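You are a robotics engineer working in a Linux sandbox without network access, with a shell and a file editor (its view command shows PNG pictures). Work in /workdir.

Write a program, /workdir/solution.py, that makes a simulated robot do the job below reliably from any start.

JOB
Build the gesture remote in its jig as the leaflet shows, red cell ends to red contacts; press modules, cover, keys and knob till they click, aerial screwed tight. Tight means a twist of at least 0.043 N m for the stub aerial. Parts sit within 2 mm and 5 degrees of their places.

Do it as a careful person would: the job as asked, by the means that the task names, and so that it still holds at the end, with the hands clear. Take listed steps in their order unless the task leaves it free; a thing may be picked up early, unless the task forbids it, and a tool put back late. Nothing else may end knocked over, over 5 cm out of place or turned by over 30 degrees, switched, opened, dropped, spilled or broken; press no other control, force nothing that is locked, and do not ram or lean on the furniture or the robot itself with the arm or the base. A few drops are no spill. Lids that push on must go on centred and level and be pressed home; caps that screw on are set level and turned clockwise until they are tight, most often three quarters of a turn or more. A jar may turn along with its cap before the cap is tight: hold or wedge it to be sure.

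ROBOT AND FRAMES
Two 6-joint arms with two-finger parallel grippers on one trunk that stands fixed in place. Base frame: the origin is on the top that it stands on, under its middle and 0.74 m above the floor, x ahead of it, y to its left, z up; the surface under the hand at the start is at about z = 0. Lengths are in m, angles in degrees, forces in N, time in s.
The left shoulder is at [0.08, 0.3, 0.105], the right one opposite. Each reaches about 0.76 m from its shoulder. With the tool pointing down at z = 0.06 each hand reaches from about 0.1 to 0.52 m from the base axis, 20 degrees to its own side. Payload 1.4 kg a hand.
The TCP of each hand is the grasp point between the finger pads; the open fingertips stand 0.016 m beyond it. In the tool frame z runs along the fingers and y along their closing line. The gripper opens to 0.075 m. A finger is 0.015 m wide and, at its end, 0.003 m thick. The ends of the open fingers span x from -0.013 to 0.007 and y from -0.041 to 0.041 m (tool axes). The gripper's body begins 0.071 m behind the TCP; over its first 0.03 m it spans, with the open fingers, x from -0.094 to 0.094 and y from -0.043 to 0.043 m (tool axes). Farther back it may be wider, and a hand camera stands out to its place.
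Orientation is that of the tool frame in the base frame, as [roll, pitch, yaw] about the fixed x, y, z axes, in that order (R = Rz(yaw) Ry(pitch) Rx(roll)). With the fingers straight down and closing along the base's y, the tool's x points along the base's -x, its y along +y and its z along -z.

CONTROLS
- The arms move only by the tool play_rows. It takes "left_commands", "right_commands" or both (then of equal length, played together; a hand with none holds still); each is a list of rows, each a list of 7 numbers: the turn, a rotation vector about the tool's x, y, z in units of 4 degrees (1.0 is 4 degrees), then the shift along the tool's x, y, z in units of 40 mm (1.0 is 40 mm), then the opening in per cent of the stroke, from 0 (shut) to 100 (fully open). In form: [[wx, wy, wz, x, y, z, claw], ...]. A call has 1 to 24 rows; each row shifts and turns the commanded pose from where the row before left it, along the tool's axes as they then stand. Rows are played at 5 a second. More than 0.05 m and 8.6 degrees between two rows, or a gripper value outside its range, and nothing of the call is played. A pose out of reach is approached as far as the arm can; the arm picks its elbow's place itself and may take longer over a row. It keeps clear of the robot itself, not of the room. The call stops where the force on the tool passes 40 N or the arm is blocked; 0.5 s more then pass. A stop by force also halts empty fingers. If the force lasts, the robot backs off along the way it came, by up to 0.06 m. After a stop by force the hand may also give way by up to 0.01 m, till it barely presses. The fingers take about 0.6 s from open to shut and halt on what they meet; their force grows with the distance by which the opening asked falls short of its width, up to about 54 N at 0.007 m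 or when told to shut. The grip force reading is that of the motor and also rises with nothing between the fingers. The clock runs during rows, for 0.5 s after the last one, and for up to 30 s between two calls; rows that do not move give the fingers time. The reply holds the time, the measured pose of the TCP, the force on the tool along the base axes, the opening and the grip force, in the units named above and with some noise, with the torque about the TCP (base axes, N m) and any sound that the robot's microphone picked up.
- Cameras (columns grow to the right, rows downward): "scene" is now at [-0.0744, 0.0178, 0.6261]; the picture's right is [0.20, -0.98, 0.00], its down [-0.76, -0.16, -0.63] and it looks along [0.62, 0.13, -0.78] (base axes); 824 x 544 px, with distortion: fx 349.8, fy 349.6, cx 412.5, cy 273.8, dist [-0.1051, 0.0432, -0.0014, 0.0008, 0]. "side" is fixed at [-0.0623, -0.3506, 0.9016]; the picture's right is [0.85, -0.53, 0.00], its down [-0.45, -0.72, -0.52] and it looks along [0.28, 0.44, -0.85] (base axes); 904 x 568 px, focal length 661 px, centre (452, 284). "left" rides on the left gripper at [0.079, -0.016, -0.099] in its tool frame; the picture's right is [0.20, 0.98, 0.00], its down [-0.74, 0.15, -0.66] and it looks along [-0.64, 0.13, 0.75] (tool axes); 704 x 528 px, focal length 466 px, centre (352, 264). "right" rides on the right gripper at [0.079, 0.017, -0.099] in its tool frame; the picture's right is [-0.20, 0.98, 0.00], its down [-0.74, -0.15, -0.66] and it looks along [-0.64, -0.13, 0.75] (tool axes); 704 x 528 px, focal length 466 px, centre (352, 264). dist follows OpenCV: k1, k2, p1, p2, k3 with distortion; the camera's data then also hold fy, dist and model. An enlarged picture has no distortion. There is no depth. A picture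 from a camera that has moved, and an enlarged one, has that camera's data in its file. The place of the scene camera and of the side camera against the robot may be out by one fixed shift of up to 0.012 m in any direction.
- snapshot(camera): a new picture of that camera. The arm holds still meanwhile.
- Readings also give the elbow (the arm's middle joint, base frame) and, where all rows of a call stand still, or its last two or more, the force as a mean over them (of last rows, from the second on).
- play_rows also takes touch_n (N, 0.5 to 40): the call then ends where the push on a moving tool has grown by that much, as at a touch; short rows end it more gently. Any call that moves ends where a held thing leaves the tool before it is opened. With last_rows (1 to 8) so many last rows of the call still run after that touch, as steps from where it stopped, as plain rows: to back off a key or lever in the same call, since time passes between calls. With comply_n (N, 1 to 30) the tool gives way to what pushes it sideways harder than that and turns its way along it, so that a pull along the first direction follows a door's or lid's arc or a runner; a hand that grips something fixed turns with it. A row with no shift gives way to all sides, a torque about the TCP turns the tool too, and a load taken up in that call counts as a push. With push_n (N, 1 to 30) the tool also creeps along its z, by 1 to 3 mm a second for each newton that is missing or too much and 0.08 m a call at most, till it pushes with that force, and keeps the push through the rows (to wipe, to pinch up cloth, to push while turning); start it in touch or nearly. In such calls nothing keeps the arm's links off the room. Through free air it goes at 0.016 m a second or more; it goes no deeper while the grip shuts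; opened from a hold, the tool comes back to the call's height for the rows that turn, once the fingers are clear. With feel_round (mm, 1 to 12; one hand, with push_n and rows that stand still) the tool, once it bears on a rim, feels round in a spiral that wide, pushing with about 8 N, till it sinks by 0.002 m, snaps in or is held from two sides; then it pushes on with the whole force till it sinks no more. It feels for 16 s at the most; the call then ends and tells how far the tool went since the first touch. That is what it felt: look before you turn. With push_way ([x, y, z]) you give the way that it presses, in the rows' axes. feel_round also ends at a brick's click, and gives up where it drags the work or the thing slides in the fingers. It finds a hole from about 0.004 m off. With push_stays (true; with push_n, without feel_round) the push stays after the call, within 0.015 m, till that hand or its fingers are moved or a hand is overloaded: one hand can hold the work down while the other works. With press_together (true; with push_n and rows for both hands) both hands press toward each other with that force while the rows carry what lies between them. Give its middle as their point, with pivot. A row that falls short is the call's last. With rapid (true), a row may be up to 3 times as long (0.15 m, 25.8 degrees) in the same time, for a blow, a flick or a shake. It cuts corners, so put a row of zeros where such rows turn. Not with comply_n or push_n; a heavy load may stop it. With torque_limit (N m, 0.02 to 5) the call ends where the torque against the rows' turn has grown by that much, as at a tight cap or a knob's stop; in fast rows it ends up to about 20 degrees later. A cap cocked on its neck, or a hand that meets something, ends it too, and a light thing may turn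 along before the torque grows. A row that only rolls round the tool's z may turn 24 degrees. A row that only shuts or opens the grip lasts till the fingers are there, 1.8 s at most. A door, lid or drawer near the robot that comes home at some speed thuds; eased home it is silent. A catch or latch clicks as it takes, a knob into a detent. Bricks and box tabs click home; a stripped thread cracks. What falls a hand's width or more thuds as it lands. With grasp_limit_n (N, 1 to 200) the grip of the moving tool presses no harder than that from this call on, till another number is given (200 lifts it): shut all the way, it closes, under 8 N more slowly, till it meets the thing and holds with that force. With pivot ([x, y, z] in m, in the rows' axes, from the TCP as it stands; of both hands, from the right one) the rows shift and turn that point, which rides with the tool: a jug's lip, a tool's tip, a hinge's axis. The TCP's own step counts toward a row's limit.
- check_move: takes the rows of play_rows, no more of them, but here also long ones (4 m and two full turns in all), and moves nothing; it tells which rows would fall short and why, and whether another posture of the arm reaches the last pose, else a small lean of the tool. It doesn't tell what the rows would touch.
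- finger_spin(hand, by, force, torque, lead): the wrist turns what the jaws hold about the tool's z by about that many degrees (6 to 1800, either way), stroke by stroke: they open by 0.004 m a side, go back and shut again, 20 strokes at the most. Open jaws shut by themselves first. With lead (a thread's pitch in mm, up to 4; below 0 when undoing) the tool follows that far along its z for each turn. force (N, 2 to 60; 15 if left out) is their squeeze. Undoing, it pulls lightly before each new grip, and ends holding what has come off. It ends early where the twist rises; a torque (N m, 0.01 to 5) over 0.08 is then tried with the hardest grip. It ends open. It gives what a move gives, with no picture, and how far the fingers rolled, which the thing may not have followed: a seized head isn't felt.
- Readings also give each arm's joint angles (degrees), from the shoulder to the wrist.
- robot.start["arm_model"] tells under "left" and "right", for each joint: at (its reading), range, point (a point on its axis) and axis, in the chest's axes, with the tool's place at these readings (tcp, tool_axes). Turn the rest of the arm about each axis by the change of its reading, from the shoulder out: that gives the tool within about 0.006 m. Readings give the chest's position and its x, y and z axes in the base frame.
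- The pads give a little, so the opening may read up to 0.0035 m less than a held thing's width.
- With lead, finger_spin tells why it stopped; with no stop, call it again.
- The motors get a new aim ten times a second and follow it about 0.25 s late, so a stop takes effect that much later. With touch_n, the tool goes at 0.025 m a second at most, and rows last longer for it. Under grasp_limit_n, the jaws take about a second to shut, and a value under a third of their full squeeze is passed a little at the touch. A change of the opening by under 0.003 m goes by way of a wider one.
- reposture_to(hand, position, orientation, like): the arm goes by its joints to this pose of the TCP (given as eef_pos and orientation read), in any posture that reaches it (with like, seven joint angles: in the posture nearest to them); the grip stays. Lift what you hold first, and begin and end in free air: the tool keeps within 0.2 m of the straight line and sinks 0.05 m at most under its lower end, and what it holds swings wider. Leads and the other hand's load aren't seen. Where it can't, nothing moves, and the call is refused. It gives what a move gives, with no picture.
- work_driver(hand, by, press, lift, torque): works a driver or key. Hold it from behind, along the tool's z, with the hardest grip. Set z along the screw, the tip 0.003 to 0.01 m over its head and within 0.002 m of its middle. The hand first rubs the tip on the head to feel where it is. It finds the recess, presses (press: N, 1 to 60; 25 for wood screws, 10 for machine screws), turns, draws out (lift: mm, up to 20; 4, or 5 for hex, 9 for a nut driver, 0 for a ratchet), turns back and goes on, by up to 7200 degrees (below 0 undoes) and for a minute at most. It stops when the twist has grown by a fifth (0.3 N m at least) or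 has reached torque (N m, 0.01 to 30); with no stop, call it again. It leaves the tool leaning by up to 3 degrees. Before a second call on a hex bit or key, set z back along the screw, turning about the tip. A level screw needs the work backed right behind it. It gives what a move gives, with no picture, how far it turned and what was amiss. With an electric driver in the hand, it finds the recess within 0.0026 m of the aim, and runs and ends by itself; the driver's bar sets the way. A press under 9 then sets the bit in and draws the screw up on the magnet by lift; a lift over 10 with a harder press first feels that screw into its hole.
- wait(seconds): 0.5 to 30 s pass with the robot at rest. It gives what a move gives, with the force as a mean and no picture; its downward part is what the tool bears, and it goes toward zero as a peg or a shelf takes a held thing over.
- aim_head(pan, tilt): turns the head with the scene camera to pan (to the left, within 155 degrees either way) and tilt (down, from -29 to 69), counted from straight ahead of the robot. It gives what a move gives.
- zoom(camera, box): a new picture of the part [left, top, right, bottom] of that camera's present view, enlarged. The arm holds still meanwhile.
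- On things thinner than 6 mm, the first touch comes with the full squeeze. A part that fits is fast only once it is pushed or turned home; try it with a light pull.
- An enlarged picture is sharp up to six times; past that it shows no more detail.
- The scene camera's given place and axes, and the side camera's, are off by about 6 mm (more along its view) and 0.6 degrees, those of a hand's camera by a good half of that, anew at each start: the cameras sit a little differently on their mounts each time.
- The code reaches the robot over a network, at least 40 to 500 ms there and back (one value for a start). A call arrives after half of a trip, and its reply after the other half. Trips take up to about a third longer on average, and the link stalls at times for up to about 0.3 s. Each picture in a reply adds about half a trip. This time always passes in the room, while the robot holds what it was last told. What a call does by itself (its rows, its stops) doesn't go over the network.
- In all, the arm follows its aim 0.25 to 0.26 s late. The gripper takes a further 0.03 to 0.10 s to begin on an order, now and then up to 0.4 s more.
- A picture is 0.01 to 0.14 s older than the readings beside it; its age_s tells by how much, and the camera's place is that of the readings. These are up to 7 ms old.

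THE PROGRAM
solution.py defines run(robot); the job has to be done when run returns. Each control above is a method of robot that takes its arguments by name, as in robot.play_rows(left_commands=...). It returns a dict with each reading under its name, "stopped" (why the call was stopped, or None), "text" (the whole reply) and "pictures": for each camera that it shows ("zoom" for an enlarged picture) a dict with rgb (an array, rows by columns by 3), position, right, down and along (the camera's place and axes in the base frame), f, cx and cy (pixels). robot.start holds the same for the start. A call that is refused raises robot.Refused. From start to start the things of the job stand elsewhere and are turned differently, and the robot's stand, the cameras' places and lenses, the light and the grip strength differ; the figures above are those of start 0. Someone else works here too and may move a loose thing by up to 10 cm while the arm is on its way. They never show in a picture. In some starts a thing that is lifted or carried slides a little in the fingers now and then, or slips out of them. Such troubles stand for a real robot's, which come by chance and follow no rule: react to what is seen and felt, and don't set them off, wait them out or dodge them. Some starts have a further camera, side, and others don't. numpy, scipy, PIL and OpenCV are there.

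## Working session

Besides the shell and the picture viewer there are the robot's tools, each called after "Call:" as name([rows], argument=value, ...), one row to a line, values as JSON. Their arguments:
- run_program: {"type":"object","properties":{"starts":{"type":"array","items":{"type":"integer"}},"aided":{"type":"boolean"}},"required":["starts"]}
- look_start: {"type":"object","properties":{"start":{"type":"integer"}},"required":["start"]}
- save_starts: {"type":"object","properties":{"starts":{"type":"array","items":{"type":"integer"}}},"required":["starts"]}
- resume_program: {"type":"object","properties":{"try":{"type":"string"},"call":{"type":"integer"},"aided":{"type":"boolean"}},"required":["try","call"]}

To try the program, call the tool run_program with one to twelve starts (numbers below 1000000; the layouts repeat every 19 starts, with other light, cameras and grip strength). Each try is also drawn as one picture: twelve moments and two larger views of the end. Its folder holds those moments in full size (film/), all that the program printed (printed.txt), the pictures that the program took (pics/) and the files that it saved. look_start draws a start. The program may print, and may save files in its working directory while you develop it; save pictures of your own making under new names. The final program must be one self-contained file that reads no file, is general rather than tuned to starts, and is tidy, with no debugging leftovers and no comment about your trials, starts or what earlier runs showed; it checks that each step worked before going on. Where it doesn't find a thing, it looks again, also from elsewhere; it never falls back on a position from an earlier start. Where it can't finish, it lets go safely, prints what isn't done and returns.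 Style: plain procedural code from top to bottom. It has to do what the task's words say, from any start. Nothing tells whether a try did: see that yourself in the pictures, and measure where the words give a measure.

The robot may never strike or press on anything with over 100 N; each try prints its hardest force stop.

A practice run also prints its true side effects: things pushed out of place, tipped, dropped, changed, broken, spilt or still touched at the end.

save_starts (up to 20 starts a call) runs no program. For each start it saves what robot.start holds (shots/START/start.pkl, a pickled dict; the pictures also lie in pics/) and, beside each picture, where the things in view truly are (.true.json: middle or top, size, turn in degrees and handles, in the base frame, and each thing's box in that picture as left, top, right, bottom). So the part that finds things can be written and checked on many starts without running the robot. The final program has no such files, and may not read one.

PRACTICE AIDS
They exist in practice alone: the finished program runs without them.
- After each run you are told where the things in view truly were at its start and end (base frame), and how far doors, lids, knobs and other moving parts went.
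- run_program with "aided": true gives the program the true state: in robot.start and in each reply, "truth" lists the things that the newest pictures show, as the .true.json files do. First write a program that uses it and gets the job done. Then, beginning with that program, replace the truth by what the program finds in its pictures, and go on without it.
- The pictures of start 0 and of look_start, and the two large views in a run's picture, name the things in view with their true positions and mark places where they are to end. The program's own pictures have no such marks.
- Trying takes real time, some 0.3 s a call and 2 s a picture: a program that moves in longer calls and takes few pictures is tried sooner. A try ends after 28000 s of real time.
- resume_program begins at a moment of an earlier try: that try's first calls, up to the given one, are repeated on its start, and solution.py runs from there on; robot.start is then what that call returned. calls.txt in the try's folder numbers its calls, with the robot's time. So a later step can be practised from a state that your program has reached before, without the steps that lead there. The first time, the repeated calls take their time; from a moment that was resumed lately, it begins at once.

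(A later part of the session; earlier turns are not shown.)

View /tmp/a.png

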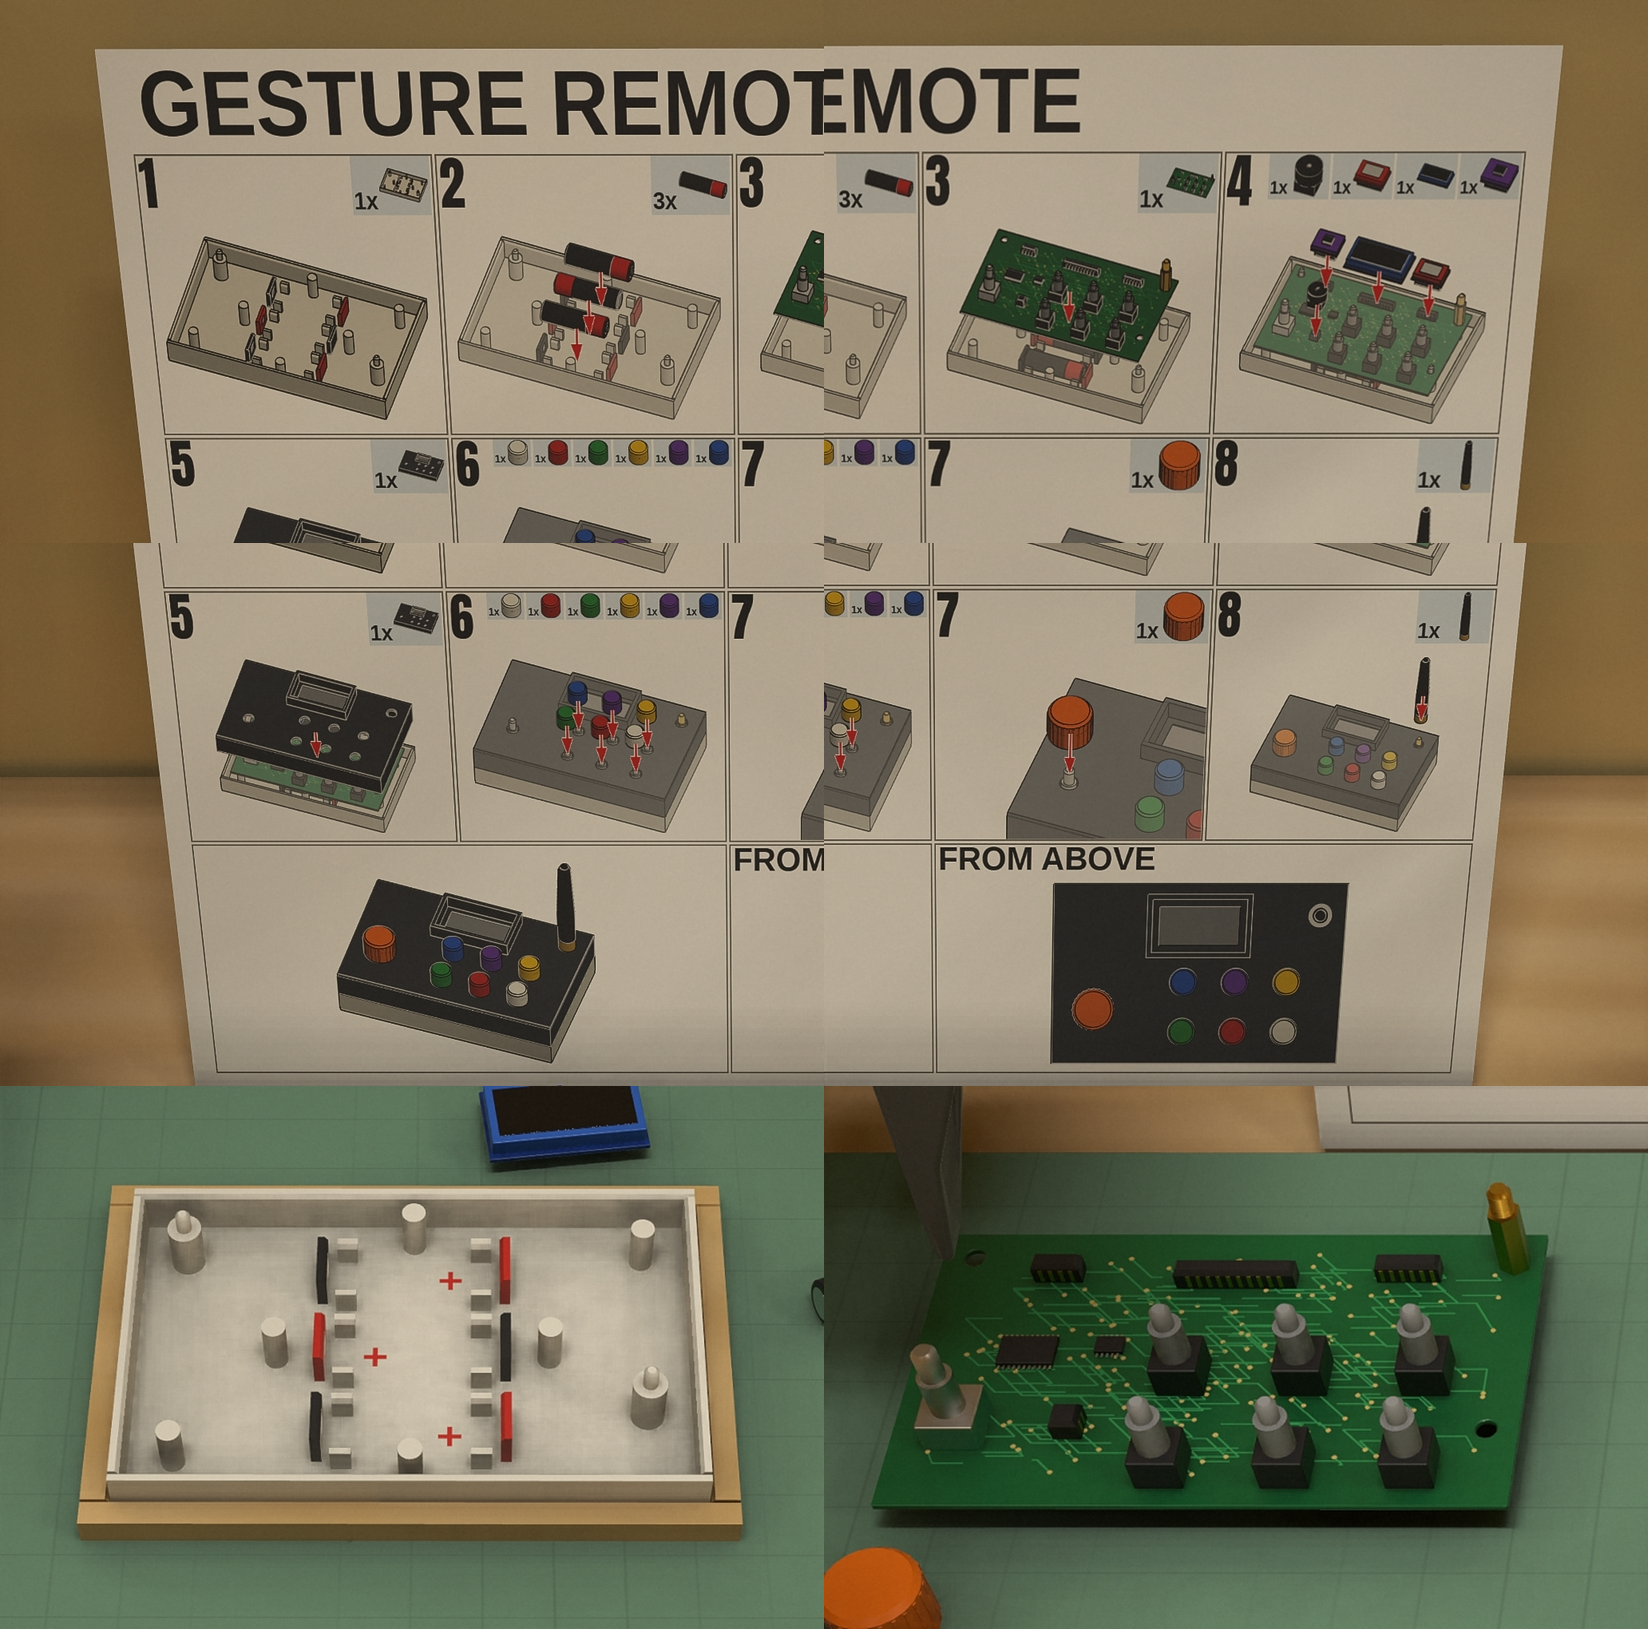

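```bash
mkdir -p /workdir/dev; cd /workdir; cat > dev/kin.py <<'EOF'
import numpy as np
from scipy.spatial.transform import Rotation as Rot
J=[0,1,3,4,5,6]
def T_of(p,R):
    T=np.eye(4);T[:3,:3]=R;T[:3,3]=p;return T
def rv(v): return Rot.from_rotvec(v).as_matrix()
def inv(T):
    return T_of(-T[:3,:3].T@T[:3,3],T[:3,:3].T)
def pose(r,h):
    return T_of(r[h+'_eef_pos'],Rot.from_euler('xyz',r[h+'_orientation'],degrees=True).as_matrix())
class Arm:
    def __init__(s,start,h):
        m=start['arm_model'][h]
        s.at=np.radians(np.array(m['at'])[J]); s.rng=np.radians(np.array(m['range'])[J])
        c=np.array([0,0,0.105])
        s.pt=np.array(m['point'])[J]+c; a=np.array(m['axis'])[J]; s.ax=a/np.linalg.norm(a,axis=1)[:,None]
        s.T0=T_of(np.array(m['tcp'])+c,Rot.from_matrix(np.array(m['tool_axes']).T).as_matrix())
    def fk(s,q,jac=False):
        T=np.eye(4);P=[];A=[]
        for i in range(6):
            P.append(T[:3,:3]@s.pt[i]+T[:3,3]);A.append(T[:3,:3]@s.ax[i])
            R=rv(s.ax[i]*(q[i]-s.at[i]));T=T@T_of(s.pt[i]-R@s.pt[i],R)
        T=T@s.T0
        if not jac: return T
        P=np.array(P);A=np.array(A)
        return T,np.vstack([np.cross(A,T[:3,3]-P).T,A.T])
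    def ik(s,T,q):
        q=np.array(q,float)
        for _ in range(50):
            F,Jm=s.fk(q,True)
            e=np.r_[T[:3,3]-F[:3,3],Rot.from_matrix(T[:3,:3]@F[:3,:3].T).as_rotvec()]
            if np.abs(e).max()<1e-7: break
            d=np.linalg.solve(Jm.T@Jm+1e-6*np.eye(6),Jm.T@e)
            q+=d*min(1,0.3/np.abs(d).max())
        return q
def row(A,B,g):
    D=inv(A)@B
    return [float(x) for x in np.r_[np.degrees(Rot.from_matrix(D[:3,:3]).as_rotvec())/4,D[:3,3]/0.04,g]]
EOF
cat > solution.py <<'EOF'
import time, os, sys, pickle
sys.path.insert(0,'/workdir/dev')
from kin import *
np.set_printoptions(precision=2,suppress=True,linewidth=200)
def run(robot):
    t0=time.time(); print('begin',t0)
    H=['left','right']; A={h:Arm(robot.start,h) for h in H}
    C={}; log=[]
    def rep(tag,r):
        s=f"{tag:10s} t={r['time']:6.1f} w={time.time()-t0:6.1f}"
        for h in H:
            if h not in C: continue
            T=pose(r,h); q=A[h].ik(T,np.radians(np.array(r[h+'_joint angles'])[J])); qc=A[h].ik(C[h],q)
            s+=f" | e={(T[:3,3]-C[h][:3,3])*1000} dq={np.degrees(q-qc)}"
            log.append((tag,h,r['time'],qc,q,np.array(r[h+'_joint angles'])[J],r[h+'_wrist_force'],r[h+'_torque']))
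        print(s, r['stopped'] or '')
    for h,y in (('left',0.15),('right',-0.15)):
        r=robot.reposture_to(hand=h,position=[0.33,y,0.11],orientation=[180,0,180])
        C[h]=T_of([0.33,y,0.11],np.diag([-1,1,-1.]))
        rep('repost',r)
    print(r['text'])
    for i in range(2): rep('wait',robot.wait(seconds=1))
    def go(tag,tg,n=1,hold=0):
        rows={}
        for h in H:
            rows[h+'_commands']=[row(C[h],tg[h],100)]+[[0,0,0,0,0,0,100]]*hold; C[h]=tg[h]
        rep(tag,robot.play_rows(**rows))
    for i in range(2): go('zero',dict(C))
    rep('wait',robot.wait(seconds=10))
    for j in range(6):
        st=np.radians([0.3,0.3,0.3,0.6,0.6,0.6][j])
        for k in [1]*6+[-1]*8+[2]:
            tg={}
            for h in H:
                q=A[h].ik(C[h],A[h].at); q[j]+=k*st; tg[h]=A[h].fk(q)
            go(f'j{j} {k}',tg)
    pickle.dump(log,open('log.pkl','wb'))
    print('end',time.time())
EOF
```

```text
(no output)
```

Call:
run_program(starts=[8,1,5], aided=true)

```text
start 8: the program ran to its end; ended at 115 s after 97 calls; force stops 0; side effects: none; picture: runs/003_start8/film.png
truly, at the start (base frame, m): red-tipped cell middle [0.241, 0.341, 0.025], turned 178.0 degrees; red-tipped cell middle [0.161, -0.096, 0.007], turned 165.0 degrees; red-tipped cell middle [0.376, -0.134, 0.025], turned -70.0 degrees; main board middle [0.44, 0.225, 0.043], turned -90.0 degrees; tilt module middle [0.505, 0.08, 0.024], turned -69.0 degrees; screen module middle [0.438, -0.036, 0.025], turned 97.0 degrees; radio module middle [0.204, -0.368, 0.007], turned 111.0 degrees; buzzer middle [0.358, 0.329, 0.025], turned 82.0 degrees; remote cover middle [0.402, -0.342, 0.034], turned 131.0 degrees; blue key cap middle [0.242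, -0.034, 0.024], turned 19.0 degrees; purple key cap middle [0.224, -0.173, 0.024], turned -25.0 degrees; yellow key cap middle [0.487, -0.218, 0.024], turned 105.0 degrees; green key cap middle [0.285, -0.343, 0.006], turned 148.0 degrees; red key cap middle [0.485, -0.142, 0.024], turned 123.0 degrees; white key cap middle [0.176, -0.06, 0.006], turned -168.0 degrees; speed knob middle [0.369, 0.294, 0.026], turned -81.0 degrees
truly, at the end (base frame, m): red-tipped cell middle [0.241, 0.341, 0.025], turned 178.0 degrees; red-tipped cell middle [0.161, -0.096, 0.007], turned 165.0 degrees; red-tipped cell middle [0.376, -0.134, 0.025], turned -70.0 degrees; main board middle [0.44, 0.225, 0.043], turned -90.0 degrees; tilt module middle [0.505, 0.08, 0.024], turned -69.0 degrees; screen module middle [0.438, -0.036, 0.025], turned 97.0 degrees; radio module middle [0.204, -0.368, 0.007], turned 111.0 degrees; buzzer middle [0.358, 0.329, 0.025], turned 82.0 degrees; remote cover middle [0.402, -0.342, 0.034], turned 131.0 degrees; blue key cap middle [0.242, -0.034, 0.024], turned 19.0 degrees; purple key cap middle [0.224, -0.173, 0.024], turned -25.0 degrees; yellow key cap middle [0.487, -0.218, 0.024], turned 105.0 degrees; green key cap middle [0.285, -0.343, 0.006], turned 148.0 degrees; red key cap middle [0.485, -0.142, 0.024], turned 123.0 degrees; white key cap middle [0.176, -0.06, 0.006], turned -168.0 degrees; speed knob middle [0.369, 0.294, 0.026], turned -81.0 degrees
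[-0.03  0.12 -0.07 -0.08 -0.54 -0.03] | e=[-1.2  1.6 -0.6] dq=[ 0.19 -0.01  0.18 -0.12 -0.36 -0.11] 
j5 1       t=  99.9 w=  95.7 | e=[ 0.7  -1.14  0.2 ] dq=[-0.08  0.26 -0.34  0.05 -0.54 -0.58] | e=[0.   1.24 0.2 ] dq=[ 0.18  0.09 -0.16 -0.01 -0.18 -0.52] 
j5 1       t= 100.9 w=  96.7 | e=[ 0.39 -1.68  0.  ] dq=[ 0.04  0.26 -0.3   0.   -0.54 -0.65] | e=[-0.51  0.58 -0.7 ] dq=[ 0.06  0.09  0.07 -0.08 -0.27 -0.54] 
j5 1       t= 101.9 w=  97.6 | e=[ 0.38 -1.32 -0.1 ] dq=[-0.01  0.22 -0.23 -0.04 -0.54 -0.71] | e=[-0.82  0.32 -1.  ] dq=[ 0.03  0.1   0.15 -0.07 -0.31 -0.67] 
j5 1       t= 103.0 w=  98.5 | e=[ 0.37 -1.06 -0.2 ] dq=[-0.05  0.19 -0.16 -0.08 -0.54 -0.74] | e=[-0.73  0.46 -0.6 ] dq=[ 0.08  0.05  0.11 -0.07 -0.27 -0.72] 
j5 1       t= 104.0 w=  99.3 | e=[ 0.24 -0.8  -0.4 ] dq=[-0.1   0.22 -0.14 -0.05 -0.58 -0.8 ] | e=[-0.46  0.4  -0.3 ] dq=[ 0.05  0.09 -0.02  0.01 -0.27 -0.75] 
j5 1       t= 105.0 w= 100.6 | e=[ 0.12 -1.04 -0.5 ] dq=[ 0.09  0.14 -0.06 -0.14 -0.31 -0.71] | e=[-0.48  0.84 -0.4 ] dq=[ 0.14  0.05  0.05 -0.1  -0.22 -0.66] 
j5 -1      t= 106.1 w= 101.4 | e=[ 1.24 -1.4   0.  ] dq=[-0.04  0.33 -0.41  0.03 -0.31  0.06] | e=[-0.16  1.   -0.5 ] dq=[ 0.06  0.07  0.04 -0.12 -0.22 -0.04] 
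j5 -1      t= 107.2 w= 102.2 | e=[ 1.27 -1.66  0.1 ] dq=[-0.07  0.31 -0.41  0.04 -0.31  0.63] | e=[-0.23  1.66 -0.5 ] dq=[ 0.11  0.08  0.03 -0.11 -0.22  0.51] 
j5 -1      t= 108.2 w= 103.0 | e=[ 0.88 -2.32  0.1 ] dq=[ 0.05  0.3  -0.39  0.04 -0.31  0.76] | e=[-0.22  1.52 -0.2 ] dq=[ 0.07  0.05 -0.   -0.05 -0.22  0.67] 
j5 -1      t= 109.2 w= 103.9 | e=[ 1.09 -1.58  0.2 ] dq=[-0.04  0.2  -0.3  -0.03 -0.27  0.56] | e=[ 0.29  1.28 -0.3 ] dq=[-0.03  0.12 -0.07 -0.05 -0.22  0.77] 
j5 -1      t= 110.3 w= 104.6 | e=[ 1.2  -1.04 -0.2 ] dq=[-0.12  0.29 -0.32  0.02 -0.22  0.58] | e=[ 0.2   1.44 -0.2 ] dq=[-0.04  0.08 -0.04 -0.09 -0.31  0.76] 
j5 -1      t= 111.3 w= 106.0 | e=[ 0.2  0.8 -1.3] dq=[-0.38  0.18  0.13 -0.04 -0.35  0.32] | e=[0.2 2.  0. ] dq=[ 0.11  0.09 -0.12 -0.06 -0.18  0.91] 
j5 -1      t= 112.3 w= 106.9 | e=[ 0.1  -0.06 -1.3 ] dq=[-0.23  0.16  0.14 -0.11 -0.31  0.47] | e=[0.5  1.16 0.  ] dq=[-0.08  0.03 -0.04 -0.12 -0.27  0.72] 
j5 -1      t= 113.4 w= 107.9 | e=[ 0.09  0.08 -1.6 ] dq=[-0.25  0.15  0.22 -0.18 -0.31  0.45] | e=[0.79 1.32 0.1 ] dq=[-0.02  0.06 -0.12 -0.12 -0.14  0.78] 
j5 2       t= 114.6 w= 108.9 | e=[ 0.4  0.4 -1.1] dq=[-0.19  0.15  0.09 -0.18 -0.36 -0.79] | e=[-1.1 -0.6 -1.2] dq=[-0.06 -0.02  0.35 -0.1  -0.22 -0.56] 
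end 1798046479.8315897

start 1: the program ran to its end; ended at 102 s after 97 calls; force stops 0; side effects: none; picture: runs/003_start1/film.png
truly, at the start (base frame, m): red-tipped cell middle [0.26, 0.418, 0.017], turned 109.0 degrees; red-tipped cell middle [0.154, -0.087, 0.007], turned -113.0 degrees; red-tipped cell middle [0.318, 0.38, 0.025], turned 87.0 degrees; main board middle [0.44, 0.275, 0.043], turned -90.0 degrees; tilt module middle [0.383, -0.279, 0.024], turned 122.0 degrees; screen module middle [0.349, -0.213, 0.025], turned 124.0 degrees; radio module middle [0.479, 0.004, 0.025], turned -172.0 degrees; buzzer middle [0.229, 0.323, 0.025], turned -4.0 degrees; remote cover middle [0.44, -0.155, 0.036], turned -90.0 degrees; blue key cap middle [0.175, -0.184, 0.006], turned -20.0 degrees; purple key cap middle [0.345, -0.11, 0.024], turned 95.0 degrees; yellow key cap middle [0.174, -0.083, 0.008], turned 174.0 degrees; green key cap middle [0.311, -0.126, 0.024], turned -85.0 degrees; red key cap middle [0.215, -0.314, 0.006], turned 6.0 degrees; white key cap middle [0.163, -0.261, 0.006], turned 83.0 degrees; speed knob middle [0.338, 0.222, 0.026], turned -70.0 degrees
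truly, at the end (base frame, m): red-tipped cell middle [0.26, 0.418, 0.017], turned 109.0 degrees; red-tipped cell middle [0.154, -0.087, 0.007], turned -113.0 degrees; red-tipped cell middle [0.318, 0.38, 0.025], turned 87.0 degrees; main board middle [0.44, 0.275, 0.043], turned -90.0 degrees; tilt module middle [0.383, -0.279, 0.024], turned 122.0 degrees; screen module middle [0.349, -0.213, 0.025], turned 124.0 degrees; radio module middle [0.479, 0.004, 0.025], turned -172.0 degrees; buzzer middle [0.229, 0.323, 0.025], turned -4.0 degrees; remote cover middle [0.44, -0.155, 0.036], turned -90.0 degrees; blue key cap middle [0.175, -0.184, 0.006], turned -20.0 degrees; purple key cap middle [0.345, -0.11, 0.024], turned 95.0 degrees; yellow key cap middle [0.174, -0.083, 0.008], turned 174.0 degrees; green key cap middle [0.311, -0.126, 0.024], turned -85.0 degrees; red key cap middle [0.215, -0.314, 0.006], turned 6.0 degrees; white key cap middle [0.163, -0.261, 0.006], turned 83.0 degrees; speed knob middle [0.338, 0.222, 0.026], turned -70.0 degrees
  0.26 -0.21 -0.13 -0.4  -0.26] | e=[-0.4  1.  -0.5] dq=[ 0.02  0.08  0.05 -0.07 -0.36 -0.08] 
j5 1       t=  89.2 w=  88.0 | e=[ 0.9  -1.74 -0.1 ] dq=[ 0.14  0.38 -0.45  0.04 -0.31 -0.66] | e=[-0.2   0.44 -0.2 ] dq=[ 0.03  0.15 -0.11  0.06 -0.27 -0.67] 
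j5 1       t=  90.1 w=  88.9 | e=[ 1.29 -1.28 -0.2 ] dq=[ 0.04  0.31 -0.36 -0.08 -0.27 -0.56] | e=[-0.2   0.98 -0.3 ] dq=[ 0.11  0.2  -0.15  0.05 -0.27 -0.59] 
j5 1       t=  91.0 w=  89.8 | e=[ 1.18 -1.32  0.1 ] dq=[ 0.11  0.34 -0.46  0.03 -0.18 -0.59] | e=[ 0.28  0.02 -0.4 ] dq=[-0.07  0.1  -0.02 -0.08 -0.22 -0.57] 
j5 1       t=  92.0 w=  91.1 | e=[ 1.36 -0.76  0.3 ] dq=[-0.02  0.28 -0.44  0.02 -0.27 -0.82] | e=[-0.13  0.56 -0.5 ] dq=[ 0.11  0.13 -0.04 -0.05 -0.13 -0.59] 
j5 1       t=  92.9 w=  91.9 | e=[ 1.04 -1.2  -0.2 ] dq=[ 0.08  0.28 -0.32 -0.05 -0.18 -0.42] | e=[ 0.05  0.   -0.5 ] dq=[-0.05  0.15 -0.05 -0.02 -0.27 -0.75] 
j5 1       t=  93.8 w=  92.7 | e=[ 1.21 -0.74  0.  ] dq=[-0.04  0.23 -0.3  -0.07 -0.26 -0.64] | e=[ 0.22 -0.36 -0.5 ] dq=[-0.12  0.15 -0.04 -0.02 -0.27 -0.82] 
j5 -1      t=  94.7 w=  93.5 | e=[ 0.34 -2.    0.1 ] dq=[ 0.21  0.19 -0.27 -0.02 -0.18  0.01] | e=[-0.35  0.7  -0.8 ] dq=[ 0.09  0.16  0.01 -0.04 -0.18 -0.31] 
j5 -1      t=  95.6 w=  94.4 | e=[ 0.76 -1.26 -0.3 ] dq=[-0.03  0.23 -0.22 -0.02 -0.22  0.47] | e=[1.17 1.26 0.4 ] dq=[-0.07  0.19 -0.34  0.01 -0.26  0.33] 
j5 -1      t=  96.5 w=  95.3 | e=[ 0.88 -1.12 -0.4 ] dq=[-0.07  0.24 -0.2  -0.04 -0.22  0.53] | e=[0.38 2.12 0.5 ] dq=[ 0.17  0.07 -0.22 -0.03 -0.13  0.67] 
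j5 -1      t=  97.5 w=  96.6 | e=[ 0.89 -1.28 -0.4 ] dq=[-0.06  0.25 -0.22 -0.04 -0.22  0.64] | e=[ 0.7   0.58 -0.5 ] dq=[-0.13  0.16 -0.08 -0.08 -0.22  0.37] 
j5 -1      t=  98.4 w=  97.4 | e=[ 0.8  -1.54 -0.4 ] dq=[-0.01  0.26 -0.23 -0.03 -0.22  0.69] | e=[ 0.5   0.54 -0.6 ] dq=[-0.12  0.12 -0.   -0.12 -0.22  0.38] 
j5 -1      t=  99.3 w=  98.2 | e=[ 0.8 -1.7 -0.3] dq=[-0.06  0.22 -0.2  -0.06 -0.31  0.84] | e=[ 0.3  0.6 -0.5] dq=[-0.1   0.09  0.02 -0.1  -0.22  0.4 ] 
j5 -1      t= 100.2 w=  99.1 | e=[ 0.9  -1.66 -0.1 ] dq=[-0.02  0.27 -0.31  0.   -0.31  0.48] | e=[ 0.    0.66 -0.7 ] dq=[-0.09  0.12  0.03 -0.06 -0.27  0.41] 
j5 -1      t= 101.2 w=  99.9 | e=[ 0.9  -2.62  0.1 ] dq=[ 0.17  0.31 -0.43  0.03 -0.18  0.77] | e=[-0.01  0.62 -0.8 ] dq=[-0.09  0.12  0.06 -0.08 -0.27  0.41] 
j5 2       t= 102.1 w= 100.6 | e=[-0.3 -0.5 -1.2] dq=[ 0.04  0.24  0.01 -0.02 -0.22 -0.36] | e=[-0.3  0.3 -0.8] dq=[ 0.02  0.12  0.06 -0.08 -0.27 -0.68] 
end 1798046470.4996257

start 5: the program ran to its end; ended at 88 s after 97 calls; force stops 0; side effects: none; picture: runs/003_start5/film.png
truly, at the start (base frame, m): red-tipped cell middle [0.157, 0.222, 0.007], turned 69.0 degrees; red-tipped cell middle [0.437, 0.15, 0.025], turned 110.0 degrees; red-tipped cell middle [0.394, 0.38, 0.025], turned 10.0 degrees; main board middle [0.315, 0.216, 0.037], turned 172.0 degrees; tilt module middle [0.51, 0.068, 0.024], turned 129.0 degrees; screen module middle [0.293, -0.304, 0.007], turned -17.0 degrees; radio module middle [0.331, -0.134, 0.025], turned 40.0 degrees; buzzer middle [0.346, -0.052, 0.025], turned 31.0 degrees; remote cover middle [0.44, -0.155, 0.036], turned -90.0 degrees; blue key cap middle [0.159, -0.214, 0.006], turned 12.0 degrees; purple key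 cap middle [0.172, -0.037, 0.006], turned 47.0 degrees; yellow key cap middle [0.254, 0.076, 0.024], turned -13.0 degrees; green key cap middle [0.187, 0.045, 0.006], turned 100.0 degrees; red key cap middle [0.188, -0.17, 0.006], turned -149.0 degrees; white key cap middle [0.36, -0.315, 0.006], turned -23.0 degrees; speed knob middle [0.262, 0.04, 0.026], turned -169.0 degrees
truly, at the end (base frame, m): red-tipped cell middle [0.157, 0.222, 0.007], turned 69.0 degrees; red-tipped cell middle [0.437, 0.15, 0.025], turned 110.0 degrees; red-tipped cell middle [0.394, 0.38, 0.025], turned 10.0 degrees; main board middle [0.315, 0.216, 0.037], turned 172.0 degrees; tilt module middle [0.51, 0.068, 0.024], turned 129.0 degrees; screen module middle [0.293, -0.304, 0.007], turned -17.0 degrees; radio module middle [0.331, -0.134, 0.025], turned 40.0 degrees; buzzer middle [0.346, -0.052, 0.025], turned 31.0 degrees; remote cover middle [0.44, -0.155, 0.036], turned -90.0 degrees; blue key cap middle [0.159, -0.214, 0.006], turned 12.0 degrees; purple key cap middle [0.172, -0.037, 0.006], turned 47.0 degrees; yellow key cap middle [0.254, 0.076, 0.024], turned -13.0 degrees; green key cap middle [0.187, 0.045, 0.006], turned 100.0 degrees; red key cap middle [0.188, -0.17, 0.006], turned -149.0 degrees; white key cap middle [0.36, -0.315, 0.006], turned -23.0 degrees; speed knob middle [0.262, 0.04, 0.026], turned -169.0 degrees
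 -0.08 -0.22 -0.54 -0.19] | e=[-0.7  0.9 -1.4] dq=[-0.02 -0.03  0.39 -0.35 -0.45 -0.12] 
j5 1       t=  77.3 w=  76.4 | e=[ 0.6  -1.04 -0.1 ] dq=[ 0.02  0.11 -0.12 -0.16 -0.36 -0.68] | e=[-0.5   0.34 -1.7 ] dq=[ 0.08  0.03  0.37 -0.35 -0.13 -0.42] 
j5 1       t=  78.1 w=  77.1 | e=[ 0.39 -1.08 -0.3 ] dq=[ 0.09  0.12 -0.09 -0.16 -0.27 -0.71] | e=[-0.31 -0.42 -1.5 ] dq=[-0.08 -0.04  0.41 -0.37 -0.22 -0.68] 
j5 1       t=  79.0 w=  78.3 | e=[ 0.58  0.18 -0.7 ] dq=[-0.07  0.08  0.06 -0.23 -0.18 -0.77] | e=[-0.22  0.42 -1.5 ] dq=[ 0.05  0.06  0.28 -0.34 -0.22 -0.65] 
j5 1       t=  79.8 w=  79.0 | e=[ 0.27  0.34 -0.9 ] dq=[-0.08  0.1   0.09 -0.19 -0.22 -0.98] | e=[ 0.26 -0.54 -1.5 ] dq=[-0.13  0.07  0.27 -0.34 -0.22 -0.83] 
j5 1       t=  80.5 w=  79.8 | e=[ 0.25  0.4  -1.  ] dq=[-0.12  0.06  0.16 -0.23 -0.22 -0.72] | e=[ 0.44  0.3  -0.9 ] dq=[ 0.01  0.09  0.08 -0.27 -0.18 -0.69] 
j5 1       t=  81.3 w=  80.5 | e=[ 0.12  0.16 -0.8 ] dq=[-0.06  0.07  0.11 -0.19 -0.22 -0.76] | e=[ 0.62  0.03 -0.9 ] dq=[-0.04  0.1   0.07 -0.27 -0.18 -0.74] 
j5 -1      t=  82.1 w=  81.2 | e=[ 0.25 -0.2  -0.8 ] dq=[-0.08  0.08  0.1  -0.18 -0.22 -0.18] | e=[ 1.04  0.4  -0.6 ] dq=[-0.13  0.03  0.08 -0.34 -0.22 -0.03] 
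j5 -1      t=  82.8 w=  82.0 | e=[ 0.37 -0.96 -0.5 ] dq=[-0.04  0.13 -0.04 -0.1  -0.22  0.37] | e=[ 0.56  1.46 -0.7 ] dq=[ 0.06  0.05  0.08 -0.31 -0.13  0.56] 
j5 -1      t=  83.6 w=  82.9 | e=[ 0.08 -0.92 -0.7 ] dq=[-0.05  0.05  0.11 -0.17 -0.22  0.65] | e=[-0.12  0.82 -1.2 ] dq=[-0.04  0.01  0.28 -0.29 -0.22  0.56] 
j5 -1      t=  84.5 w=  84.3 | e=[-0.4  -0.88 -0.9 ] dq=[-0.02  0.07  0.15 -0.09 -0.18  0.78] | e=[-0.21  0.78 -1.2 ] dq=[-0.06 -0.02  0.31 -0.3  -0.22  0.64] 
j5 -1      t=  85.2 w=  85.1 | e=[-0.1  -1.04 -0.5 ] dq=[-0.01  0.04  0.08 -0.12 -0.22  0.59] | e=[-0.1   0.64 -1.3 ] dq=[-0.08 -0.    0.32 -0.31 -0.22  0.62] 
j5 -1      t=  86.0 w=  85.9 | e=[ 0.4 -1.1 -0.6] dq=[-0.03  0.06  0.06 -0.21 -0.18  0.67] | e=[ 0.9  0.5 -0.6] dq=[-0.19  0.07  0.05 -0.25 -0.27  0.41] 
j5 -1      t=  86.8 w=  86.8 | e=[ 0.7  -0.86 -0.5 ] dq=[-0.11  0.08  0.01 -0.18 -0.18  0.79] | e=[ 0.4   1.76 -0.6 ] dq=[ 0.1   0.05  0.06 -0.28 -0.14  0.7 ] 
j5 -1      t=  87.5 w=  87.6 | e=[ 0.49 -1.22 -0.4 ] dq=[-0.04  0.08 -0.01 -0.15 -0.18  0.86] | e=[ 0.59  0.82 -0.8 ] dq=[-0.07 -0.01  0.18 -0.34 -0.14  0.63] 
j5 2       t=  88.3 w=  88.3 | e=[-0.4 -0.4 -1. ] dq=[ 0.05  0.02  0.22 -0.23 -0.22 -0.55] | e=[ 0.9  0.4 -0.6] dq=[-0.    0.11 -0.02 -0.26 -0.14 -0.6 ] 
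end 1798046456.2728837
```

```bash
cd /workdir; ls runs; grep -h -E "^(begin|end)" runs/*/printed.txt
```

```text
002_start8
003_start1
003_start5
003_start8
begin 1798046369.8546233
end 1798046470.4996257
begin 1798046367.982087
end 1798046456.2728837
begin 1798046370.9729533
end 1798046479.8315897
```

```bash
cd /workdir; head -62 runs/003_start1/printed.txt | grep -v -E "^(left|right|chest|head)"| cut -c1-175; python3 -c "
import pickle,numpy as np
np.set_printoptions(precision=2,suppress=True,linewidth=200)
L=pickle.load(open('runs/003_start1/log.pkl','rb'))
for l in L[:8]: print(l[0],l[1],np.degrees(l[4])-l[5],l[6],l[7])
for j in range(5):
  print(j,np.degrees([ (l[4]-l[3])[j] for l in L if l[0].startswith(f'j{j}') and l[1]=='left']))
"
```

```text
begin 1798046369.8546233
repost     t=   1.2 w=   1.2 | e=[-2.4  2.2 -0.2] dq=[-0.12  0.42 -0.31  0.93 -0.35 -1.92] 
repost     t=   2.4 w=   2.5 | e=[-0.9 -0.4 -0.8] dq=[ 0.03  0.38 -0.21  0.33 -0.34 -0.57] | e=[-2.8 -2.   0. ] dq=[-0.06  0.47 -0.39  1.1  -0.3  -1.66] 
time: 2.4
wait       t=   4.1 w=   3.9 | e=[-1.  -0.4 -0.8] dq=[ 0.03  0.36 -0.18  0.32 -0.34 -0.57] | e=[-1.6  0.2 -0.7] dq=[ 0.02  0.2   0.    0.3  -0.35 -0.38] 
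wait       t=   5.8 w=   5.2 | e=[-1.  -0.4 -0.8] dq=[ 0.03  0.36 -0.18  0.32 -0.34 -0.57] | e=[-1.6  0.2 -0.7] dq=[ 0.02  0.2   0.    0.3  -0.35 -0.38] 
zero       t=   6.7 w=   6.5 | e=[-1.  -0.4 -0.8] dq=[ 0.03  0.36 -0.18  0.32 -0.34 -0.57] | e=[-1.7  0.2 -0.7] dq=[ 0.09  0.14  0.07  0.25 -0.21 -0.31] 
zero       t=   7.6 w=   7.3 | e=[-1.  -0.3 -0.8] dq=[ 0.02  0.35 -0.17  0.32 -0.34 -0.58] | e=[-1.7  0.2 -0.7] dq=[ 0.09  0.14  0.07  0.25 -0.21 -0.31] 
wait       t=  18.3 w=  14.9 | e=[-1.1 -0.3 -0.6] dq=[ 0.04  0.24 -0.08  0.26 -0.3  -0.47] | e=[-1.8  0.1 -0.5] dq=[ 0.08  0.1   0.07  0.28 -0.21 -0.23] 
j0 1       t=  19.2 w=  16.5 | e=[-1.11  0.11 -0.5 ] dq=[-0.05  0.18 -0.03  0.26 -0.3  -0.35] | e=[-1.41 -0.51 -0.4 ] dq=[-0.1   0.07  0.09  0.25 -0.3  -0.3 ] 
j0 1       t=  20.2 w=  17.5 | e=[-1.81  0.02 -0.8 ] dq=[ 0.05  0.18  0.05  0.31 -0.26 -0.35] | e=[-0.71 -1.12 -0.4 ] dq=[-0.26  0.14  0.    0.27 -0.3  -0.26] 
j0 1       t=  21.1 w=  18.4 | e=[-1.81 -0.18 -0.7 ] dq=[ 0.04  0.16  0.05  0.28 -0.35 -0.36] | e=[-0.91 -1.02 -0.4 ] dq=[-0.23  0.11  0.04  0.26 -0.3  -0.23] 
j0 1       t=  22.0 w=  19.2 | e=[-1.2   0.72 -0.6 ] dq=[-0.16  0.18  0.01  0.31 -0.35 -0.36] | e=[-0.7  -1.12 -0.3 ] dq=[-0.26  0.14 -0.02  0.29 -0.3  -0.26] 
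j0 1       t=  22.9 w=  19.9 | e=[-0.28  0.12  0.  ] dq=[-0.14  0.21 -0.2   0.27 -0.35 -0.34] | e=[ 0.12 -1.22  0.  ] dq=[-0.37  0.15 -0.13  0.25 -0.35 -0.27] 
j0 1       t=  23.9 w=  20.7 | e=[-0.35  0.61 -0.1 ] dq=[-0.16  0.18 -0.15  0.28 -0.26 -0.36] | e=[-0.85 -0.21  0.5 ] dq=[-0.12  0.07 -0.14  0.34 -0.35 -0.22] 
j0 -1      t=  24.8 w=  22.1 | e=[-1.18  0.02  0.2 ] dq=[-0.03 -0.04  0.06  0.17 -0.31 -0.33] | e=[-1.08  0.58  0.5 ] dq=[ 0.03  0.12 -0.2   0.36 -0.35 -0.27] 
j0 -1      t=  25.7 w=  22.9 | e=[-1.7  -0.88 -0.1 ] dq=[ 0.19  0.09 -0.02  0.25 -0.26 -0.31] | e=[-0.8   0.38  0.  ] dq=[-0.01  0.07 -0.04  0.15 -0.31 -0.21] 
j0 -1      t=  26.6 w=  23.7 | e=[-1.91 -0.98 -0.3 ] dq=[ 0.25 -0.02  0.15  0.1  -0.22 -0.35] | e=[-0.81 -1.12 -0.3 ] dq=[-0.28 -0.01  0.15  0.13 -0.35 -0.28] 
j0 -1      t=  27.5 w=  24.6 | e=[-1.51 -0.28 -0.3 ] dq=[ 0.09 -0.03  0.16  0.1  -0.22 -0.31] | e=[-2.01 -0.32 -0.9 ] dq=[-0.05 -0.15  0.48 -0.05 -0.35 -0.25] 
j0 -1      t=  28.4 w=  25.4 | e=[-2.11 -0.99 -0.5 ] dq=[ 0.24  0.02  0.16  0.14 -0.26 -0.36] | e=[-1.81 -0.51 -1.1 ] dq=[-0.09 -0.13  0.49 -0.08 -0.35 -0.29] 
j0 -1      t=  29.4 w=  26.1 | e=[-2.  -1.2 -0.2] dq=[ 0.27 -0.03  0.14  0.12 -0.22 -0.23] | e=[-1.3  0.1 -0.3] dq=[-0.02 -0.06  0.2   0.05 -0.31 -0.22] 
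j0 -1      t=  30.3 w=  27.6 | e=[-2.18 -1.42 -0.5 ] dq=[ 0.33 -0.04  0.22  0.05 -0.22 -0.27] | e=[-0.88  0.22  0.1 ] dq=[-0.04 -0.09  0.12  0.01 -0.36 -0.34] 
j0 -1      t=  31.2 w=  28.5 | e=[-2.26 -1.64 -0.5 ] dq=[ 0.37 -0.04  0.22  0.05 -0.22 -0.23] | e=[-0.46  1.44  0.7 ] dq=[ 0.21 -0.01 -0.14  0.07 -0.18 -0.19] 
j0 2       t=  32.1 w=  29.3 | e=[-1.3 -0.5 -0.4] dq=[ 0.05 -0.01  0.16  0.04 -0.31 -0.25] | e=[-0.1 -0.4  0.2] dq=[-0.19 -0.09  0.09 -0.04 -0.31 -0.29] 
j1 1       t=  33.0 w=  30.2 | e=[-0.92 -0.59  0.51] dq=[ 0.06 -0.09  0.03  0.08 -0.26 -0.24] | e=[-0.72  0.59  1.51] dq=[ 0.05 -0.27 -0.    0.07 -0.27 -0.25] 
j1 1       t=  34.0 w=  30.8 | e=[-0.63 -0.38  1.22] dq=[ 0.03 -0.22  0.    0.07 -0.21 -0.27] | e=[-0.93  0.98  1.42] dq=[ 0.13 -0.23 -0.03  0.11 -0.22 -0.07] 
j1 1       t=  34.9 w=  31.6 | e=[ 0.16 -0.58  0.43] dq=[ 0.    0.1  -0.21  0.11 -0.2  -0.2 ] | e=[-0.74  0.88  1.83] dq=[ 0.11 -0.37  0.03  0.02 -0.17  0.01] 
j1 1       t=  35.9 w=  33.2 | e=[ 0.06 -0.68  1.54] dq=[ 0.   -0.12 -0.21  0.12 -0.25 -0.2 ] | e=[0.26 1.48 0.64] dq=[ 0.13  0.13 -0.32  0.11 -0.2  -0.08] 
j1 1       t=  36.8 w=  33.9 | e=[-0.53 -0.89  0.95] dq=[ 0.07 -0.2   0.03 -0.03 -0.28 -0.24] | e=[-0.63  0.99  1.35] dq=[ 0.14 -0.26  0.01  0.01 -0.16 -0.07] 
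j1 1       t=  37.7 w=  34.7 | e=[-0.61 -0.39  1.36] dq=[ 0.05 -0.3   0.06  0.01 -0.19 -0.26] | e=[-0.11  0.69  0.46] dq=[ 0.03  0.04 -0.14  0.1  -0.19 -0.08] 
j1 -1      t=  38.7 w=  35.4 | e=[-0.93 -0.39 -0.15] dq=[ 0.07 -0.06  0.14 -0.01 -0.19 -0.24] | e=[ 0.77  0.69 -0.65] dq=[-0.04  0.3  -0.22 -0.01 -0.19 -0.05] 
j1 -1      t=  39.6 w=  36.1 | e=[-0.14 -0.88 -0.66] dq=[ 0.08  0.23 -0.11  0.03 -0.19 -0.22] | e=[ 0.66  0.48 -1.66] dq=[-0.07  0.55 -0.27  0.09 -0.19 -0.08] 
j1 -1      t=  40.5 w=  36.8 | e=[ 0.26 -0.98 -1.67] dq=[ 0.09  0.53 -0.24  0.07 -0.15 -0.22] | e=[ 0.36  0.98 -1.87] dq=[-0.01  0.58 -0.25  0.07 -0.29 -0.11] 
j1 -1      t=  41.4 w=  38.3 | e=[ 1.47 -0.98 -1.68] dq=[-0.03  0.71 -0.48  0.08 -0.2  -0.24] | e=[ 0.77  0.78 -1.88] dq=[-0.06  0.62 -0.3   0.07 -0.25 -0.06] 
j1 -1      t=  42.4 w=  39.1 | e=[ 0.78 -0.39 -0.99] dq=[-0.05  0.49 -0.36  0.15 -0.17 -0.25] | e=[ 0.78  0.39 -1.49] dq=[-0.14  0.52 -0.27  0.08 -0.3  -0.14] 
j1 -1      t=  43.3 w=  40.0 | e=[ 0.3 -0.8 -0.3] dq=[ 0.05  0.29 -0.28  0.12 -0.18 -0.25] | e=[ 0.6  0.8 -1. ] dq=[-0.02  0.43 -0.28  0.08 -0.22 -0.12] 
j1 -1      t=  44.2 w=  40.8 | e=[ 0.03  0.29 -0.61] dq=[-0.1   0.11  0.03 -0.01 -0.14 -0.2 ] | e=[ 0.83  0.71 -0.81] dq=[-0.08  0.4  -0.29  0.06 -0.27 -0.08] 
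j1 -1      t=  45.1 w=  41.5 | e=[-0.74 -0.13 -1.62] dq=[ 0.04  0.3   0.06  0.07 -0.14 -0.26] | e=[ 1.26  0.03 -0.92] dq=[-0.2   0.41 -0.28  0.03 -0.23 -0.2 ] 
j1 2       t=  46.0 w=  42.3 | e=[-1.5  0.5 -0.1] dq=[-0.07 -0.25  0.38 -0.04 -0.27 -0.27] | e=[0.9 1.1 0.6] dq=[ 0.02  0.21 -0.41  0.11 -0.18 -0.08] 
j2 1       t=  47.0 w=  44.2 | e=[-0.72  0.54  0.31] dq=[-0.11 -0.25  0.26 -0.08 -0.22 -0.31] | e=[0.98 1.36 0.61] dq=[ 0.06  0.18 -0.38  0.04 -0.18 -0.04] 
j2 1       t=  47.9 w=  45.0 | e=[-1.65  0.08 -0.09] dq=[ 0.06 -0.33  0.46 -0.14 -0.17 -0.24] | e=[-0.75  0.62 -0.99] dq=[ 0.09  0.13  0.1  -0.02 -0.16 -0.11] 
j2 1       t=  48.8 w=  45.7 | e=[-1.16 -0.49  0.31] dq=[ 0.11 -0.25  0.26 -0.09 -0.16 -0.19] | e=[ 0.04  0.39 -0.69] dq=[-0.01  0.19 -0.05 -0.   -0.16 -0.11] 
j2 1       t=  49.7 w=  46.4 | e=[-0.67 -0.36  0.9 ] dq=[ 0.06 -0.25  0.1  -0.02 -0.16 -0.24] | e=[0.93 0.16 0.1 ] dq=[-0.14  0.13 -0.19 -0.02 -0.2  -0.14] 
repost left [ 0.01  0.    0.01 -0.07 -0.05  0.01] [4.2, -2.0, 0.9] [0.02, 0.02, -0.06]
repost left [-0.04 -0.04  0.01  0.02 -0.05 -0.04] [5.2, -2.5, 1.0] [-0.01, 0.05, -0.07]
repost right [-0.01 -0.03 -0.02  0.02  0.    0.08] [3.2, 2.2, 0.9] [-0.03, 0.05, 0.04]
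wait left [-0.03 -0.06  0.04  0.02 -0.05 -0.04] [5.4, -1.9, 1.0] [0.03, 0.04, -0.06]
wait right [-0.03  0.01 -0.02  0.02 -0.04 -0.03] [4.7, 2.7, 0.6] [0.04, 0.07, 0.02]
wait left [-0.03  0.04  0.04  0.02 -0.05 -0.04] [4.4, -1.8, 0.8] [-0.01, 0.04, -0.07]
wait right [-0.03  0.01 -0.02  0.02 -0.04 -0.03] [4.5, 2.1, 1.3] [0.02, 0.06, 0.05]
zero left [-0.03  0.04  0.04  0.02 -0.05 -0.04] [4.1, -2.6, 1.1] [-0.02, 0.05, -0.07]
0 [-0.05  0.05  0.04 -0.16 -0.14 -0.16 -0.03  0.19  0.25  0.09  0.24  0.27  0.33  0.37  0.05]
1 [-0.09 -0.22  0.1  -0.12 -0.2  -0.3  -0.06  0.23  0.53  0.71  0.49  0.29  0.11  0.3  -0.25]
2 [ 0.26  0.46  0.26  0.1   0.25  0.02 -0.37 -0.11  0.09 -0.08  0.   -0.03 -0.13 -0.41 -0.39]
3 [-0.37 -0.54 -0.41 -0.65 -0.78 -0.58  0.15  0.55  0.3   0.34  0.32  0.71  0.63  0.33 -0.55]
4 [-0.69 -0.49 -0.51 -0.52 -0.45 -0.38  0.22  0.6   0.62  0.55  0.52  0.8   0.42  0.8  -0.4 ]
```

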